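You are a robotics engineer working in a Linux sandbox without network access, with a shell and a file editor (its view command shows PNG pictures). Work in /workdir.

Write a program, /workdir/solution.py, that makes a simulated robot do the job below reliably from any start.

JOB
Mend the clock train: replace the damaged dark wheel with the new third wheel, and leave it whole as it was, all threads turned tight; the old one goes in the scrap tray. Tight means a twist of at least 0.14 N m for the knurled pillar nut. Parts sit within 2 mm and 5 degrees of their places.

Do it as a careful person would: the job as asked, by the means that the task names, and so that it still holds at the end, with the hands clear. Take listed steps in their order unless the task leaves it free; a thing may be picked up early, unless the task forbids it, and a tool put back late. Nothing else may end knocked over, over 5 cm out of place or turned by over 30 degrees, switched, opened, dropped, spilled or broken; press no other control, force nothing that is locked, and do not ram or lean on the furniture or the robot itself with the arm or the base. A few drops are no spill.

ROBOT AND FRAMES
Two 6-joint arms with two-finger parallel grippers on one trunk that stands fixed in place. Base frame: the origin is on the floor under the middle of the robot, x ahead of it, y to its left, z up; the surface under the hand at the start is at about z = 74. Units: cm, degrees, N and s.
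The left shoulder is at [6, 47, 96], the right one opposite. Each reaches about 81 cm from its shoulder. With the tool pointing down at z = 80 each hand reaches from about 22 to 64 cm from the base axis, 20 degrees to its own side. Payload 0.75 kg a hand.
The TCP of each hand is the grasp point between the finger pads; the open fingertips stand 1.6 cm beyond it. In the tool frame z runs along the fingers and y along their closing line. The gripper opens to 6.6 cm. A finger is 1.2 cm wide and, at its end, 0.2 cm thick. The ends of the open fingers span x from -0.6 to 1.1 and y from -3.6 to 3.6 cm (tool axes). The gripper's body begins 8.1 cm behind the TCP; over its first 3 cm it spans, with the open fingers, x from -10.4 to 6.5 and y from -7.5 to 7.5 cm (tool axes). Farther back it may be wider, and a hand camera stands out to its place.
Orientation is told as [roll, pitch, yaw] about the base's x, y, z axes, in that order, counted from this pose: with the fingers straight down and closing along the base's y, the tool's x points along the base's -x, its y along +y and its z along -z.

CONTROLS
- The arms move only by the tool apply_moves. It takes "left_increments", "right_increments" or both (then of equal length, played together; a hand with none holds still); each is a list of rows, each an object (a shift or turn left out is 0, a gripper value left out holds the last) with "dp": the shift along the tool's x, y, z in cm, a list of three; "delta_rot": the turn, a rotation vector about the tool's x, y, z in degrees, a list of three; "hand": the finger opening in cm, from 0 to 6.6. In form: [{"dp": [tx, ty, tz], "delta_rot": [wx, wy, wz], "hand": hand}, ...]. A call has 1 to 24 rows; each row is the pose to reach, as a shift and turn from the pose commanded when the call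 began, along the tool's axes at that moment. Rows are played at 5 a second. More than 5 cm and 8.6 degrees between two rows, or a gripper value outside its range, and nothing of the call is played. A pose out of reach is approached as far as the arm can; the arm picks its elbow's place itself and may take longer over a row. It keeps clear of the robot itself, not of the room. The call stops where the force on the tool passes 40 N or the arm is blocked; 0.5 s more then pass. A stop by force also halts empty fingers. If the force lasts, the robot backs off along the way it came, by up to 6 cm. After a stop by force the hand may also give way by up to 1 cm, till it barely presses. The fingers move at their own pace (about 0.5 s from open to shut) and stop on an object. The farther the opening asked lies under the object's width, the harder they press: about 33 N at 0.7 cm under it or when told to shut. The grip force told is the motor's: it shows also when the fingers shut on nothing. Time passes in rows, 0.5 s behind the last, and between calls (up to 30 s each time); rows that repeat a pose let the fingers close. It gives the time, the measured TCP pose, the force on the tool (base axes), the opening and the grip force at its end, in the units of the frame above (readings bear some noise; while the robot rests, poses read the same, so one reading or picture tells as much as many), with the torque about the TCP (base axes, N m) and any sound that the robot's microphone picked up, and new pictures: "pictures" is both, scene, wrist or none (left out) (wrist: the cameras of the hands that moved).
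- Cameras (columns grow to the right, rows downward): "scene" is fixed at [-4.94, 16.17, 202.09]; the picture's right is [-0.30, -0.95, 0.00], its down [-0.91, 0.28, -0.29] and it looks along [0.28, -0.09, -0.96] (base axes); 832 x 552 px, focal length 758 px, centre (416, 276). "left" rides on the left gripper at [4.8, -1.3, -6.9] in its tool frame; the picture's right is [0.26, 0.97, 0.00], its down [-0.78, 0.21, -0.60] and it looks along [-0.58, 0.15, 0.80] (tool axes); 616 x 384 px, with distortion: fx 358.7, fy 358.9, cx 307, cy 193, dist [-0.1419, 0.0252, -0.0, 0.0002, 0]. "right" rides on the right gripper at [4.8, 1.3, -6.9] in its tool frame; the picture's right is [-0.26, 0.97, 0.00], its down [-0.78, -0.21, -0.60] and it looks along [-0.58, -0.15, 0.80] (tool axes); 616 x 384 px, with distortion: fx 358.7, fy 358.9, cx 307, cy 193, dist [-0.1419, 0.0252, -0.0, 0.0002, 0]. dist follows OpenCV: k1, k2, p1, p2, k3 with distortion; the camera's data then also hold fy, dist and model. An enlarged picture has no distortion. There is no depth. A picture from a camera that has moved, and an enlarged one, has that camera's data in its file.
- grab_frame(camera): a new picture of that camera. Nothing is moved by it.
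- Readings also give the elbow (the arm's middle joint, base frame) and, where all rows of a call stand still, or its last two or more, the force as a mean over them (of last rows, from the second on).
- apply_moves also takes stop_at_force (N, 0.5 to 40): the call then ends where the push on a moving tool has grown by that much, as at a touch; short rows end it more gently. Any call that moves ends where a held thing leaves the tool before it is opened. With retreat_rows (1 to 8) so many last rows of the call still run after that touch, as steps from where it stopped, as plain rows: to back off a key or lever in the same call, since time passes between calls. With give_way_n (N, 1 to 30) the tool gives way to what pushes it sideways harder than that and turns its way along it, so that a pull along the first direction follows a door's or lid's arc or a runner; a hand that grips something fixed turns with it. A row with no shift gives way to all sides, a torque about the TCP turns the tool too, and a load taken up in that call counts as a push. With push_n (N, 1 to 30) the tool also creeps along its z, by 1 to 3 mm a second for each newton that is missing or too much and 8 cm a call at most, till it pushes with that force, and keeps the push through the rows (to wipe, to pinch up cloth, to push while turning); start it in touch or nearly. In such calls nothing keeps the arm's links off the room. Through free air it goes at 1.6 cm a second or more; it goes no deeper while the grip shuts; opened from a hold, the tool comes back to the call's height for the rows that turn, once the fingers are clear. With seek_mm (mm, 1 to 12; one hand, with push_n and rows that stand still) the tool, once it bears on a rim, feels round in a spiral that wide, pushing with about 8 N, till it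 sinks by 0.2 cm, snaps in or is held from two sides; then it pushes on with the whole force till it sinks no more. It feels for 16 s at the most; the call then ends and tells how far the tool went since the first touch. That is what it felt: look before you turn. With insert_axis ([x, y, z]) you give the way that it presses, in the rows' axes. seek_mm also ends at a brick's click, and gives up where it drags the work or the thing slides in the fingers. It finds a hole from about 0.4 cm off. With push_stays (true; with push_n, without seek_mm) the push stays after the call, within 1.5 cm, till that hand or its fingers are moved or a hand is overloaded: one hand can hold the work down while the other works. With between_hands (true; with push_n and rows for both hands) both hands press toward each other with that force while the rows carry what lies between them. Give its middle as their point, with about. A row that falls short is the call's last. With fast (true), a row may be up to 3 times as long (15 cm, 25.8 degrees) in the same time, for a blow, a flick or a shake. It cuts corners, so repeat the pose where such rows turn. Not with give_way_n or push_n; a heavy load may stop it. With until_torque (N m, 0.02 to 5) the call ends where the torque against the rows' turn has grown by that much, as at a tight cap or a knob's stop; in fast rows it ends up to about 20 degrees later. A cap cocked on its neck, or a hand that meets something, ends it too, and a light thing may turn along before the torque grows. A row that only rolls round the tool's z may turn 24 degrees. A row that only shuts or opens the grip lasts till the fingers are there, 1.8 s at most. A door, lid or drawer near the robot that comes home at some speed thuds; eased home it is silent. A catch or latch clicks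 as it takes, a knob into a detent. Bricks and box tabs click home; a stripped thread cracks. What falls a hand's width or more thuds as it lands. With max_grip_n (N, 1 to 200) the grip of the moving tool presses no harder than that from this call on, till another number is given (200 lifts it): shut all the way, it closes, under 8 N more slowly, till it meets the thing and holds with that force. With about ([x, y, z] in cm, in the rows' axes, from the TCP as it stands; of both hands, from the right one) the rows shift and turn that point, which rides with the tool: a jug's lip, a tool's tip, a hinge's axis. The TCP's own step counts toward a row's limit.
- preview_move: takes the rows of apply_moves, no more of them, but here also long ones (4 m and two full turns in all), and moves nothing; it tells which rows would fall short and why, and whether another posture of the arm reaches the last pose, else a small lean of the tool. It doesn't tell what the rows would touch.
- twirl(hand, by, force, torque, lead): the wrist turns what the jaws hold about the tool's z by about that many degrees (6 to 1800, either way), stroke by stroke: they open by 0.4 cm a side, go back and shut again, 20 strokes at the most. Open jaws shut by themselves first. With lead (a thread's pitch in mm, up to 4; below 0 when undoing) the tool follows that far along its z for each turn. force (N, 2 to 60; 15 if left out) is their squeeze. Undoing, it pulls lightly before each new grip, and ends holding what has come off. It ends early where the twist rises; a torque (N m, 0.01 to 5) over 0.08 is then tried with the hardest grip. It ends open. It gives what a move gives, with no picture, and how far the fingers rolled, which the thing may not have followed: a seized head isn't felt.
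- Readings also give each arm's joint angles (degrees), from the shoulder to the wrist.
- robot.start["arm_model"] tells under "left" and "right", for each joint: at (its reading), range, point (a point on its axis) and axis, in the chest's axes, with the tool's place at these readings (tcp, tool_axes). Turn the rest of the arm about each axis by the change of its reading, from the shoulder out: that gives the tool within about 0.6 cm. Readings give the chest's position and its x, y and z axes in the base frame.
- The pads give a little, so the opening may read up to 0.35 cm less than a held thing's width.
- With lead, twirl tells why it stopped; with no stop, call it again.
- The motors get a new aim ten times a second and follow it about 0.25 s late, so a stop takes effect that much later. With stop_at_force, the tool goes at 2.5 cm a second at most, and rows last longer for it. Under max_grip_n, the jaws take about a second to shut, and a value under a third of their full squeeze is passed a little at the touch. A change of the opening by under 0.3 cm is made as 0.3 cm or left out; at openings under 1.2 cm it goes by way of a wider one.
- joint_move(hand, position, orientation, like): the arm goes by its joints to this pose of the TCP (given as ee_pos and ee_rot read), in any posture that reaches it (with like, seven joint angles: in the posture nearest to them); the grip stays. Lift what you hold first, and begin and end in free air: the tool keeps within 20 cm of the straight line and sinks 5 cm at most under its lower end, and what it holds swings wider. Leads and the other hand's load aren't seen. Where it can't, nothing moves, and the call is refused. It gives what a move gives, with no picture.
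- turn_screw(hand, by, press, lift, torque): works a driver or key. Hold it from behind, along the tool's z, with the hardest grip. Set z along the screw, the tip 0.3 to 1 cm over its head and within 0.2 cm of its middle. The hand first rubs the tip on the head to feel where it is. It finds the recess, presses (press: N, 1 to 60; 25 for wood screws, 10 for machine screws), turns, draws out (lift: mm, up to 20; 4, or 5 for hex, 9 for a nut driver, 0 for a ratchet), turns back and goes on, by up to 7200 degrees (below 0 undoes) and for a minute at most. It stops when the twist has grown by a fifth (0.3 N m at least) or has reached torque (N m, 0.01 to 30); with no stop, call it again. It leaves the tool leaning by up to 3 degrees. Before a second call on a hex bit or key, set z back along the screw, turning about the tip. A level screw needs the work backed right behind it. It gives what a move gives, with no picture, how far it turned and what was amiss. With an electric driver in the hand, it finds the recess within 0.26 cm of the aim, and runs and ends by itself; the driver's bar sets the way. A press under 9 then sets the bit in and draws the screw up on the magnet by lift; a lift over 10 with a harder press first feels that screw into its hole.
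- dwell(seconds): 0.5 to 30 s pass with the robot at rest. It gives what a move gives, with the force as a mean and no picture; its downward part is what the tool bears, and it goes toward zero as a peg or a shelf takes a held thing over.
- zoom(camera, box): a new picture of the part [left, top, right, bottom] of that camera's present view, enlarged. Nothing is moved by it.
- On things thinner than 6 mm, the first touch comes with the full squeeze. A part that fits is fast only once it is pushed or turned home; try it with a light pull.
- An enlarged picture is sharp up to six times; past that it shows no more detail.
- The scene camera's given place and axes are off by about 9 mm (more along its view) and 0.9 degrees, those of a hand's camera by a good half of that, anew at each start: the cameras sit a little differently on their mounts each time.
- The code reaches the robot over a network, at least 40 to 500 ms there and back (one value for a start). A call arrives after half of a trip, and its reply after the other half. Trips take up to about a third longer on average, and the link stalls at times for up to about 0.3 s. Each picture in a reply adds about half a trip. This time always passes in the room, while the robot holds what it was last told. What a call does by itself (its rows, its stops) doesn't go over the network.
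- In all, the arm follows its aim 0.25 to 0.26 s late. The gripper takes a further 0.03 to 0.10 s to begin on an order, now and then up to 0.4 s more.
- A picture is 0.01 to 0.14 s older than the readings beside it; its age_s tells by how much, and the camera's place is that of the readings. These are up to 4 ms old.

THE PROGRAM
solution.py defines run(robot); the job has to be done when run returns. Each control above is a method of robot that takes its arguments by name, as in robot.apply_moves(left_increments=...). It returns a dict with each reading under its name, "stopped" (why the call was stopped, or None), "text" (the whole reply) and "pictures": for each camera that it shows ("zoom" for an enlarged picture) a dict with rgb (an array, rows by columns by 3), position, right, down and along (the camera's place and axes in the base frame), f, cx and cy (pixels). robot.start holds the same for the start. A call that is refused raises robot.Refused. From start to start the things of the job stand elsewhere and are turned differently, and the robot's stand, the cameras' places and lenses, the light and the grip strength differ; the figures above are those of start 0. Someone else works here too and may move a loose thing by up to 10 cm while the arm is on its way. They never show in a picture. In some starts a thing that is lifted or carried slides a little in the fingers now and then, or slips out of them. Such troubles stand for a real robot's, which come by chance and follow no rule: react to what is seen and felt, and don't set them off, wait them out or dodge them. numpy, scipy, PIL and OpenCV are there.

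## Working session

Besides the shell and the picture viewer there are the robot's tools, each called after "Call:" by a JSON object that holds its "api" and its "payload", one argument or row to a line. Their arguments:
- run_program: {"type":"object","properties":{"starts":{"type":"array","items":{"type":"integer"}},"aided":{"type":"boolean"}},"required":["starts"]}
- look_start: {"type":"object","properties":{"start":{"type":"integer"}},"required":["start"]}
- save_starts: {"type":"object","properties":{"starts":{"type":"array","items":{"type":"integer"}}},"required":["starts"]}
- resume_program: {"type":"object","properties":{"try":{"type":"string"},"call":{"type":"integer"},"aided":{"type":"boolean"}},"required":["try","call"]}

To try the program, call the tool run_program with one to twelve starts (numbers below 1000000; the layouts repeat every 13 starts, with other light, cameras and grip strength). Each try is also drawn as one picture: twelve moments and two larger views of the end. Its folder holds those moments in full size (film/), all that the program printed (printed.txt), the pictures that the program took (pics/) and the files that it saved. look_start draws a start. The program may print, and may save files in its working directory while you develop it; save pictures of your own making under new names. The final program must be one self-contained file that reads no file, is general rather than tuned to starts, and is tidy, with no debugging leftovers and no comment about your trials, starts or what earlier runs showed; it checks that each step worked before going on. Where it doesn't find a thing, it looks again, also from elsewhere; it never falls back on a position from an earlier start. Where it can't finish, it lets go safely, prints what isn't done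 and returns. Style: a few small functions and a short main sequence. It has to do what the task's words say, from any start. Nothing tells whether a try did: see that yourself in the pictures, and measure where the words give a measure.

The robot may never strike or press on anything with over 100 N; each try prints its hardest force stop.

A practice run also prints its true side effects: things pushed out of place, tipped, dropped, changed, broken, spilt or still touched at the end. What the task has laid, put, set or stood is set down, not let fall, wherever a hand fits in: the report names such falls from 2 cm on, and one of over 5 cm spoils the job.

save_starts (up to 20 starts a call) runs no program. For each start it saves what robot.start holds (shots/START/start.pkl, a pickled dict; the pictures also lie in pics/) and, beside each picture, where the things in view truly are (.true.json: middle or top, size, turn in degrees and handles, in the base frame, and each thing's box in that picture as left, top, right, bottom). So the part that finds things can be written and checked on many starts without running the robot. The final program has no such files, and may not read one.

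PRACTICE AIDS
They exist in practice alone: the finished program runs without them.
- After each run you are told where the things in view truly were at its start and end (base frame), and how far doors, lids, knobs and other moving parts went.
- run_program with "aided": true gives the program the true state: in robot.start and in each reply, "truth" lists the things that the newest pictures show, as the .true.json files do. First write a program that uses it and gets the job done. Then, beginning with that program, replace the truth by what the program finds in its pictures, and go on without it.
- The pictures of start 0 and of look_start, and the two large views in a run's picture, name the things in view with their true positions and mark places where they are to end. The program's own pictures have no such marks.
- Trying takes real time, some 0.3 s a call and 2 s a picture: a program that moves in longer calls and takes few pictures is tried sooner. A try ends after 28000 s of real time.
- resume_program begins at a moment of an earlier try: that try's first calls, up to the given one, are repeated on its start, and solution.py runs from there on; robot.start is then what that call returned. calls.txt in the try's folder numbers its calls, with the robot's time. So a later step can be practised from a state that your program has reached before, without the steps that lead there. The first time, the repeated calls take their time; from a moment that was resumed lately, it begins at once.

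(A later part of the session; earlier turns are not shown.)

```bash
cd /workdir && cat src/80_steps.py src/90_main.py
```

```text
# ---------------------------------------------------------------- taking and laying down

def find_near(shop, hand, part, hover):
    """The pose of a loose part as a hand sees it from behind its pose over it, else from around that; or None."""
    place, gap, relief = part.middle(part.pose), part.opening + 2.5, shop.relief(part)
    back = shifted(hover, hover[:3, 2] * [-1, -1, 0] * part.step_back)
    around = [swung(hover @ frame(position=(x, 0, -3)), place, UP * yaw) for x, yaw in ((0, 25), (0, -25), (3, 0))]
    around = [pose for pose in around if relief.allows(hand, pose, gap)]
    for pose in [back if relief.allows(hand, back, gap) else hover] + around:
        shop.travel(hand, pose, gap)
        seen = shop.spot(hand.unhidden(shop.look(hand)), part, place, 4)
        if seen is not None:
            return seen
    return None


def approach(shop, hand, part, grasp):
    """Brings the open fingers over a part and looks; gives the grasp as it then is, or None to plan anew."""
    planned = part.pose @ grasp
    hover = shifted(planned, UP * HOVER)
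    if part.fitted or part.lodged:
        shop.come_over(hand, part, hover, part.opening)
        shop.look(hand)
        return grasp
    seen = find_near(shop, hand, part, hover)
    part.pose = shop.search(part) if seen is None else seen
    grasp = min((spun(spin) @ grasp for spin in part.spins),
                key=lambda each: np.abs(difference(part.pose @ each, planned)).sum())
    miss = difference(part.pose @ grasp, planned)
    near = seen is not None and np.linalg.norm(miss[:3]) < 3 and np.linalg.norm(miss[3:]) < 20
    return grasp if near and shop.relief(part, NO_MARGIN).workable(hand, part.pose @ grasp, part, HOVER) else None


def close_on(hand, part, grasp):
    """Lowers the fingers round a part and shuts them; tells whether they have it."""
    goal = shifted(part.pose @ grasp, -UP * part.dig * part.fitted)
    hand.line(shifted(goal, UP * 2.5), speed=2, gap=part.opening)
    hand.line(goal, speed=1, free=False)
    hand.settle(goal, across=.12, height=.1, tries=3)
    if part.dig and not part.fitted:
        hand.line(shifted(goal, -UP * part.dig), speed=.2, free=False)
    hand.grip(0)
    if not -.32 < hand.gap - part.width < (.55 if part.lodged else .18):
        hand.grip(part.opening)
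        hand.line(shifted(goal, UP * HOVER))
        if part.fitted or part.lodged:
            raise Failed(f'the fingers missed the {part.name}')
        return False
    hand.seize(part, grasp)
    return True


def take(shop, hand, part, grasp):
    """Lifts a part just clear of its place; tells whether the hand has it."""
    grasp = approach(shop, hand, part, grasp)
    if grasp is None or not close_on(hand, part, grasp):
        return False
    if part.fitted and isinstance(part, Nut):
        unscrew(shop, hand, part)
    else:
        hand.line(shifted(hand.pose, UP * 1.5), speed=.5)
    if part.fitted and isinstance(part, Wheel):
        shop.lift(hand, part.lift - 1.5)
    part.fitted = part.lodged = part.doubtful = False
    return True


def sink(hand, goal, heights, push=3.):
    """Goes down toward a pose, height by height, till the tool bears on something; tells whether it did."""
    hand.line(shifted(goal, UP * heights[0]), speed=1, free=False)
    unloaded = hand.force[2]
    for height in heights[1:]:
        hand.line(shifted(goal, UP * height), speed=.3, free=False)
        if hand.force[2] - unloaded > push:
            return True
    return False


def let_go(shop, hand, part, pose, *gaps):
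    """Opens the fingers, gap by gap, so that a part that starts to roll comes to rest between them; then lifts them."""
    part.pose, hand.part = pose, None
    hand.relax()
    for gap in gaps:
        hand.play([hand.aim] * 4, gap)
    shop.lift(hand, HOVER)


def place_is_free(shop, view, part, pose):
    """Whether a view shows the tray, or bare mat, where a part is to lie."""
    tray = shop.tray
    if tray.holds(part.middle(pose)):
        return refine(shop.masked(view, tray), tray.shape, tray.pose, tray.pose, [.3] * 3 + [1] * 3).support > .75
    return view.share(part.outline(pose), 'mat') > .85


def lay(shop, hand, holds):
    """Sets the held part down on the mat, for one of the holds to take it again; without any, in the tray."""
    part = hand.part
    for last_try in (False, False, True):
        pose, grasp = last_move(shop, hand, holds)
        shop.travel(hand, shifted(pose @ grasp, UP * HOVER))
        if place_is_free(shop, hand.unhidden(shop.look(hand)), part, pose) or last_try:
            break
        shop.review([shop.tray] + shop.loose_parts())
    sink(hand, pose @ grasp, np.r_[.7, .15:-.9:-.25])
    let_go(shop, hand, part, shop.grounded(part, pose, UP), part.width + .6, max(part.opening, 3))
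    seen = shop.spot(hand.unhidden(shop.look(hand)), part, part.middle(part.pose), 4)
    part.pose = part.pose if seen is None else seen


def slide(hand, touch, way):
    """Presses the shut fingertips on a part's top, and draws it along the table."""
    if sink(hand, touch, np.r_[1.2:-1.3:-.25], 4):
        pressing = hand.aim - hand.lag.mean(0)
        path = hand.straight(hand.pose_at(pressing), shifted(hand.pose_at(pressing), way), pressing) or []
        hand.follow([pressing] + path, speed=.4, free=False)


def hoist(hand, wheel, touch, way):
    """Pinches the top of a lying wheel's rim, lifts it aside, sets it on the rim and lets it tip back."""
    way = way + (carry(wheel.pose, UP * DISCS[wheel.key][1]) - carry(touch, FINGERTIP)) * [2, 2, 0]
    hand.line(touch, speed=.4, free=False)
    hand.grip(0)
    for shift in (0, way):
        hand.line(shifted(touch, shift + UP * (wheel.drag_lift + .5)), speed=1)
    sink(hand, shifted(touch, way), np.r_[1.2:-.6:-.25])
    hand.relax()
    for gap in (1.2, 3):
        hand.play([hand.aim] * 4, gap)


def drag(shop, part, hand, touch, way):
    """Draws a part away with the fingertips, if it still lies where it did, and looks where it has got to."""
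    place, seen = part.middle(part.pose), find_near(shop, hand, part, shifted(touch, UP * HOVER))
    part.pose = shop.search(part) if seen is None else seen
    if np.linalg.norm(part.middle(part.pose) - place) > 2:
        return
    touch = min(part.touches(), key=lambda each: np.abs(difference(each, touch)).sum())
    shop.travel(hand, shifted(touch, UP * HOVER), part.drag_gap)
    hand.line(shifted(touch, UP * 1.5), speed=1.5)
    hand.settle(shifted(touch, UP * 1.2), across=.12)
    if isinstance(part, Wheel):
        hoist(hand, part, touch, way)
    else:
        slide(hand, touch, way)
    part.pose = shifted(part.pose, carry(hand.pose - touch, FINGERTIP) * [1, 1, 0])
    shop.lift(hand, HOVER)
    shop.review([part])


def make_room(shop, part):
    """Draws a part that lies too tight to be gripped into the open, or else moves the nearest nut out of its way."""
    move = None if part.lodged else drag_move(shop, part)
    if move:
        return drag(shop, part, *move)
    outline = part.outline(part.pose)
    nuts = [(np.linalg.norm(outline - nut.middle(nut.pose), axis=1).min(), nut) for nut in shop.loose_parts()
            if isinstance(nut, Nut) and not isinstance(part, Nut)]
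    distance, nut = min(nuts, key=lambda each: each[0], default=(np.inf, None))
    if distance > 6:
        raise Failed(f'the {part.name} lies out of reach')
    return bring(shop, nut, fitting_holds(shop, nut))


def straighten(shop, wheel):
    """Takes a wheel that leans in its hole by the top, and sets it upright."""
    holds = [(0, hand, lean, 5.1) for hand in shop.hands for lean in (0, 15, 30)]
    hold, grasp = next(grasps(shop.relief(wheel), wheel, wheel.pose, holds, wheel.spins), (None, None))
    if hold and close_on(hold[1], wheel, approach(shop, hold[1], wheel, grasp)):
        hold[1].line(wheel.seat @ inverse(hold[1].hold), speed=.3, free=False)
        let_go(shop, hold[1], wheel, wheel.seat, wheel.opening)


def bring(shop, part, next_holds):
    """Lays a part on the mat so that one of the next holds can take it; without any, in the tray."""
    for _ in range(6):
        move = first_move(shop, part, (fitting_holds if part.fitted else all_holds)(shop, part), next_holds)
        if move is None and part.fitted:
            raise Failed(f'there is no place to lay the {part.name}')
        if move is None:
            make_room(shop, part)
        elif take(shop, move[0], part, move[1]):
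            hand, grasp, pose = move
            shop.travel(hand, shifted(pose @ grasp, UP * HOVER))
            hand.gauge(shop.look(hand))
            return lay(shop, hand, next_holds)
    raise Failed(f'the {part.name} could not be picked up')


def turn_over(shop, bridge):
    """Lifts the bridge by one end, so loosely that it swings down; sets it on its other end and lays it over."""
    holds = [(0, hand, 0, end) for hand in shop.hands for end in (-6.5, 6.5)]
    hand, first, last = turning_move(shop, bridge, holds) or (None,) * 3
    if hand is None:
        return bring(shop, bridge, holds)
    shop.travel(hand, shifted(bridge.pose @ first, UP * HOVER), bridge.opening)
    shop.look(hand)
    if close_on(hand, bridge, first):
        top, *arc, end = tipping_arc(bridge, last)
        hand.grip(hand.gap - .1)
        shop.lift(hand, 17)
        hand.hold = swung(hand.hold, FINGERTIP, (0, -90 * np.sign(hand.hold[0, 3]), 0))
        shop.travel(hand, shifted(top, UP * 2))
        hand.hold = inverse(last)
        hand.follow(hand.through([top, *arc])[1:], speed=1, free=False, gap=bridge.width - .3)
        sink(hand, end, np.r_[.7, .15:-.9:-.25])
        let_go(shop, hand, bridge, bridge.pose, bridge.opening)
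    return shop.review([bridge])


def fetch(shop, part):
    """Takes a loose part in a hold in which it can be fitted, if need be after laying it elsewhere; gives the hand."""
    holds = fitting_holds(shop, part)
    for count in range(7):
        options = (option for spare in SPARES[1:] + (NO_MARGIN,) * (count > 0)
                   for option in grasps(shop.relief(part, spare), part, part.pose, holds, part.spins))
        hold, grasp = next(options, (None, None))
        if hold is None:
            bring(shop, part, holds)
        elif take(shop, hold[1], part, grasp):
            shop.lift(hold[1], HOVER - 1.5)
            hold[1].gauge(shop.look(hold[1]))
            return hold[1]
    raise Failed(f'the {part.name} could not be picked up')


# ---------------------------------------------------------------- fitting

PECKS = [(0, 0), (0, 0), (.12, 0), (-.12, 0), (0, .12), (0, -.12), (.22, .1), (-.22, -.1), (.22, -.1), (-.22, .1)]


def line_up(shop, hand, seat, across):
    """Brings the held part just over a seat, after a last look; gives the tool's pose with the part on it."""
    part = hand.part
    hand.line(shifted(seat, UP * (part.entry + .7)) @ inverse(hand.hold), speed=1.5)
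    hand.gauge(shop.look(hand))
    goal = seat @ inverse(hand.hold)
    hand.settle(shifted(goal, UP * (part.entry + .45)), hand.hold[:3, 3], across, height=.2, twist=part.twist)
    return goal


def peck(shop, hand, seat):
    """Sinks the held part toward a seat; gives how high over the seat it comes to bear."""
    sink(hand, line_up(shop, hand, seat, .05), np.arange(hand.part.entry + .2, -.25, -.22), 4)
    return (hand.pose @ hand.hold - seat)[2, 3]


def find_holes(shop, hand, seat):
    """Lowers the held wheel or bridge, here and there, till it goes in; tells whether it did.

    The camera tells little of how far off the part is. The first touch beside the hole makes up for that.
    """
    part = hand.part
    ways = np.array([heading(yaw_of(hand.pose) + quarter) for quarter in (0, 90)])
    for count, offset in enumerate(PECKS):
        rise = peck(shop, hand, shifted(seat, offset @ ways))
        if rise < .3:
            return True
        if count == 0 and abs(rise - part.entry) < .35:
            sight_line = hand.pose[:3, :3] @ (hand.hold - hand.mount)[:3, 3]
            seat = shifted(seat, sight_line * (rise - part.entry) / sight_line[2])
        hand.line(shifted(hand.pose, UP * (part.entry + .5 - rise)), speed=.5, free=False)
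    return False


def find_stud(shop, hand, seat):
    """Feels the held nut onto its stud; tells whether it seems to sit there. The arm yields outward as it presses."""
    nut, inward = hand.part, unit((hand.chain.shoulder - seat[:3, 3]) * [1, 1, 0])
    goal = line_up(shop, hand, shifted(seat, .15 * inward), .08)
    hand.line(shifted(goal, UP * (nut.entry + .1)), speed=.3, free=False)
    hand.play([hand.aim] * 2, push_n=5, seek_mm=4, insert_axis=(-hand.reading[2, :3]).tolist())
    miss = (hand.pose @ hand.hold - seat)[:3, 3]
    return np.linalg.norm(miss[:2]) < .55 and -.35 < miss[2] < nut.entry


def insert(shop, hand):
    """Lowers the held part till it is in its hole or on its studs, and keeps hold of it; tells whether it went in."""
    part = hand.part
    goal = next(seat_poses(shop.relief(part, NO_MARGIN), hand, part, hand.hold), (None, None))[1]
    if goal is None:
        return False
    seat, aside = goal @ hand.hold, part.sidestep * shop.movement.pose[:3, 0]
    shop.come_over(hand, part, shifted(goal, aside + UP * part.lift))
    hand.gauge(shop.look(hand))
    hand.line(shifted(seat, aside + UP * (part.entry + 1.2)) @ inverse(hand.hold), speed=1.5)
    if (find_stud if isinstance(part, Nut) else find_holes)(shop, hand, seat):
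        return True
    shop.lift(hand, part.lift - (hand.pose @ hand.hold - seat)[2, 3])
    return False


def put_in(shop, hand, part):
    """Brings the held part onto its seat, a nut by turning it down tight; tells whether that worked."""
    if isinstance(part, Nut):
        return any(insert(shop, hand) and screw_on(shop, hand, part) for _ in range(2))
    return insert(shop, hand)


def fit(shop, part):
    """Fetches a loose part and puts it in its place; if it does not go in, lays it down again."""
    hand = fetch(shop, part)
    if not part.flipped and put_in(shop, hand, part):
        let_go(shop, hand, part, part.seat, part.opening)
        part.fitted = True
    else:
        lay(shop, hand, fitting_holds(shop, part))


# ---------------------------------------------------------------- threads

class Wrench:
    """A hand that turns a nut on its stud, stroke by stroke."""
    EASY_GRIP = 1.7

    def __init__(self, shop, hand, nut):
        self.shop, self.hand, self.nut, self.misses = shop, hand, nut, 0
        self.lean = min(nut.leans, key=lambda lean: abs(lean - angle(hand.pose[:3, 2], -UP)))
        self.ends = sweep(shop.relief(nut), hand, nut, self.lean)
        hand.part, nut.fitted, nut.undone = None, True, np.clip(nut.undone, 0, nut.TURNS)

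    @property
    def spin(self):
        return self.ends[0] + (yaw_of(inverse(self.nut.seat) @ self.hand.pose) - self.ends[0] + 15) % 360 - 15

    def pose(self, spin):
        return self.nut.seated @ self.nut.grasp(spin, self.lean)

    def offset(self):
        """How far the pads are off their place on the nut, in the tool's frame."""
        return carry(inverse(self.pose(self.spin)) @ self.hand.pose, FINGERTIP) - FINGERTIP

    def grips(self):
        return abs(self.hand.gap - self.nut.width) < .4

    def swing(self, start, by, climb, gap, pace=None, **options):
        """Sets the fingers to a gap, then turns a pose round the stud as it climbs; tells whether it got there."""
        hand, shares = self.hand, np.linspace(0, 1, int(abs(by) / (pace or (12 if self.lean else 23))) + 2)[1:]
        poses = [shifted(swung(start, self.nut.seat[:3, 3], UP * by * share), UP * climb * share) for share in shares]
        aims = hand.aims_along(hand.through(poses), 1.5)
        return hand.play([hand.aim] + aims + aims[-1:], gap, fast=True, **options)

    def set_on(self, spin):
        self.hand.settle(self.pose(spin), across=.2, height=.2, twist=3, tries=4)
        if np.linalg.norm(self.offset()) > .45:
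            self.start_over()

    def start_over(self):
        """Lifts the fingers clear of a nut that they have missed, looks, and lowers them round it again."""
        self.misses += 1
        if self.misses > 2:
            raise Lost(f'the fingers get no hold on the {self.nut.name}')
        hand, spin = self.hand, np.clip(self.spin, *self.ends)
        hand.line(shifted(hand.pose, UP * 2), speed=1, free=False)
        hand.line(shifted(self.pose(spin), UP * 2.2), speed=1, free=False, gap=self.nut.opening)
        self.shop.look(hand)
        hand.line(self.pose(spin), speed=1, free=False)
        self.set_on(spin)

    def go_back(self, spin):
        """Swings the open fingers to a spin."""
        self.swing(self.pose(self.spin), spin - self.spin, 0, self.nut.opening)
        self.set_on(spin)

    def stroke(self, spin, gap=0, press=0., **options):
        """Grips the nut and turns it to a spin, following its thread; tells whether it got there.

        The pads may roll off a nut that resists. They are then set round it again.
        """
        hand, nut, first = self.hand, self.nut, self.spin
        start = shifted(self.pose(first) @ frame(position=self.offset() * [1, 0, 1]), -UP * press)
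        done = self.swing(start, spin - first, (spin - first) / 360 * nut.PITCH, gap, **options)
        if not self.grips():
            self.start_over()
            return False
        self.misses, nut.undone = 0, nut.undone + (self.spin - first) / 360
        hand.feel(FINGERTIP, nut.middle(nut.seated))
        return done

    def comes_off(self):
        """Pulls at the nut, if it is gripped. If that lifts it off its stud, it is in the hand from then on."""
        hand, nut, start = self.hand, self.nut, self.hand.pose
        for pull in (.8, 1.4, 2) if self.grips() else ():
            hand.line(shifted(start, UP * pull), speed=.7, free=False)
            risen = carry(hand.pose - start, FINGERTIP)[2]
            if not self.grips():
                self.start_over()
                return False
            if hand.force[2] < -9:
                break
            if risen > .5:
                nut.fitted, nut.undone, nut.pose = False, nut.TURNS, shifted(nut.seated, UP * risen)
                hand.seize(nut, nut.grasp(self.spin, self.lean))
                return True
        hand.line(start, free=False)
        return False

    def run_down(self):
        """Turns the nut down with an easy grip till it meets the bridge."""
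        for _ in range(int(10 * 360 / np.ptp(self.ends))):
            self.go_back(self.ends[1])
            free = self.stroke(self.ends[0], self.EASY_GRIP, until_torque=.1)
            if self.nut.undone < (-1.5 if free else .5):
                return

    def tighten(self, twist):
        """Turns on slowly with the full grip; tells whether the twist came up so far before the pads slipped."""
        self.go_back(min(self.spin + 40, self.ends[1]))
        return not self.stroke(self.spin - 40, pace=2.5, until_torque=twist) and self.grips()


def unscrew(shop, hand, nut):
    """Undoes the gripped nut till a pull lifts it off its stud, and keeps hold of it."""
    wrench = Wrench(shop, hand, nut)
    hand.feel(FINGERTIP, nut.middle(nut.seated))
    if wrench.ends[1] - wrench.spin > 120:
        wrench.stroke(wrench.spin + 80)
    for _ in range(int(13 * 360 / np.ptp(wrench.ends))):
        wrench.stroke(wrench.ends[1])
        if nut.undone > nut.TURNS - .1 and wrench.comes_off():
            return
        wrench.go_back(wrench.ends[0])
    raise Failed(f'the {nut.name} does not come off')


def screw_on(shop, hand, nut):
    """Turns the nut, which rests on its stud, down and tight. If its thread does not take, it stays in the hand.

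    Where the pads slip before the full twist, the nut has to withstand the least twist that counts as tight.
    """
    wrench = Wrench(shop, hand, nut)
    if wrench.spin - wrench.ends[0] < 100:
        wrench.stroke(min(wrench.spin + 40, wrench.ends[1]), press=.2)
    wrench.stroke(wrench.ends[0], press=.2)
    if wrench.comes_off():
        return False
    for twist in [.24] + [.15] * 4:
        wrench.run_down()
        if wrench.tighten(twist):
            return True
    print(f'The {nut.name} is turned as far as the pads hold, but its twist is not confirmed.')
    return True


# ---------------------------------------------------------------- the job

def list_parts(shop):
    """Lists the movement's parts from the top down, and looks for the new wheel."""
    movement = shop.movement
    new = Wheel('new wheel', 'third', movement)
    shop.parts = [Nut('first pillar nut', PILLARS[0], movement, (PILLARS[0], 0, NUT_SEAT)),
                  Nut('second pillar nut', PILLARS[1], movement, (PILLARS[1], 0, NUT_SEAT)),
                  Bridge('train bridge', 'bridge', movement, (0, 0, BRIDGE_SEAT)),
                  Wheel('escape wheel', 'escape', movement), Wheel('damaged wheel', 'third', movement, worn=True),
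                  new, Wheel('centre wheel', 'centre', movement)]
    new.fitted, new.pose = False, None
    new.pose = shop.search(new)


def take_out(shop, part):
    bring(shop, part, fitting_holds(shop, part))


def scrap(shop, part):
    """Lays a part in the tray and looks whether it is there."""
    bring(shop, part, [])
    shop.review([shop.tray, part])
    part.doubtful = not shop.tray.holds(part.middle(part.pose))


def steps_left(parts):
    """What remains to be done: all that lies over the lowest part that is amiss comes out, and is fitted anew."""
    amiss = [rank for rank, part in enumerate(parts) if part.doubtful or not (part.fitted or part.worn)]
    upper = parts[:max(amiss, default=-1) + 1]
    out = [part for part in upper if part.lodged]
    out += [part for part in upper[:-1] if (part.fitted or part.doubtful) and not part.lodged]
    steps = [(turn_over, part) for part in upper if part.flipped]
    steps += [(scrap if part.worn else take_out, part) for part in out]
    return steps + [(fit, part) for part in upper[::-1] if not part.worn]


def free_hand(shop):
    """Lets the hand that is at work lay down what it holds, or open and lift clear."""
    hand = shop.busy
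    if hand and not hand.part and hand.gap < 3:
        hand.grip(max(hand.gap + 1, 2))
    if hand:
        hand.line(shop.raised(hand, hand.pose, 86), speed=1.5, free=False)
    if hand and hand.part:
        lay(shop, hand, all_holds(shop, hand.part))


def find_again(shop, part):
    """Looks for what a stray part may have hit, then for the part. If it lies nowhere, it may be on its seat."""
    part.fitted, part.lodged, part.astray, part.doubtful = False, False, True, True
    shop.review([other for other in shop.loose_parts() if other is not part])
    try:
        part.pose = shop.search(part)
    except Failed:
        seen = shop.search_movement(part) if isinstance(part, Wheel) else None
        part.fitted, part.lodged, part.pose = (True, False, part.seated) if seen is None else (False, True, seen)


def attempt(shop, step, part):
    """Does a step; where that fails, frees the hand and finds the part again."""
    try:
        step(shop, part)
    except Failed as trouble:
        print(f'Trying again: {trouble}.')
        with contextlib.suppress(Lost):
            free_hand(shop)
        if isinstance(trouble, Lost) or part.doubtful or not part.fitted:
            find_again(shop, part)
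        part.doubtful = True


def check_train(shop):
    """While the bridge is off, seeks the wheels that are gone from the movement and straightens those that lean."""
    for _ in range(6) if all(isinstance(part, Wheel) for part in shop.parts if part.fitted) else ():
        view = shop.close_up(shop.overview(), carry(shop.movement.pose, UP * BRIDGE_SEAT))
        seen = [(wheel, *wheel.standing_pose([view])) for wheel in shop.parts if wheel.fitted]
        gone = [wheel for wheel, _, clarity in seen if clarity < .6 and not wheel.doubtful]
        leaning = [(wheel, pose) for wheel, pose, clarity in seen if clarity > .6 and angle(pose[:3, 2], UP) > 3.5]
        if gone:
            find_again(shop, gone[0])
        elif leaning:
            wheel, wheel.pose = min(leaning, key=lambda each: each[1][2, 2])
            attempt(shop, straighten, wheel)
            wheel.pose = wheel.seat if wheel.fitted else wheel.pose
        else:
            return


def mend(shop):
    """Does step after step, as the state of the parts demands."""
    tried = []
    while steps := steps_left(shop.parts):
        tried.append(steps[0])
        if tried.count(steps[0]) > 8:
            raise Failed('a step fails again and again')
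        attempt(shop, *steps[0])
        check_train(shop)


def run(robot):
    shop = Workshop(robot)
    try:
        shop.survey()
        list_parts(shop)
        mend(shop)
        shop.park()
    except (Failed, robot.Refused) as trouble:
        undone = [f'{step.__name__.replace("_", " ")} the {part.name}' for step, part in steps_left(shop.parts)]
        print(f'Stopped: {trouble}. Not done: {", ".join(undone) or ("park the hand" if shop.parts else "all")}.')
        with contextlib.suppress(Failed, robot.Refused):
            free_hand(shop)
            shop.park()
```

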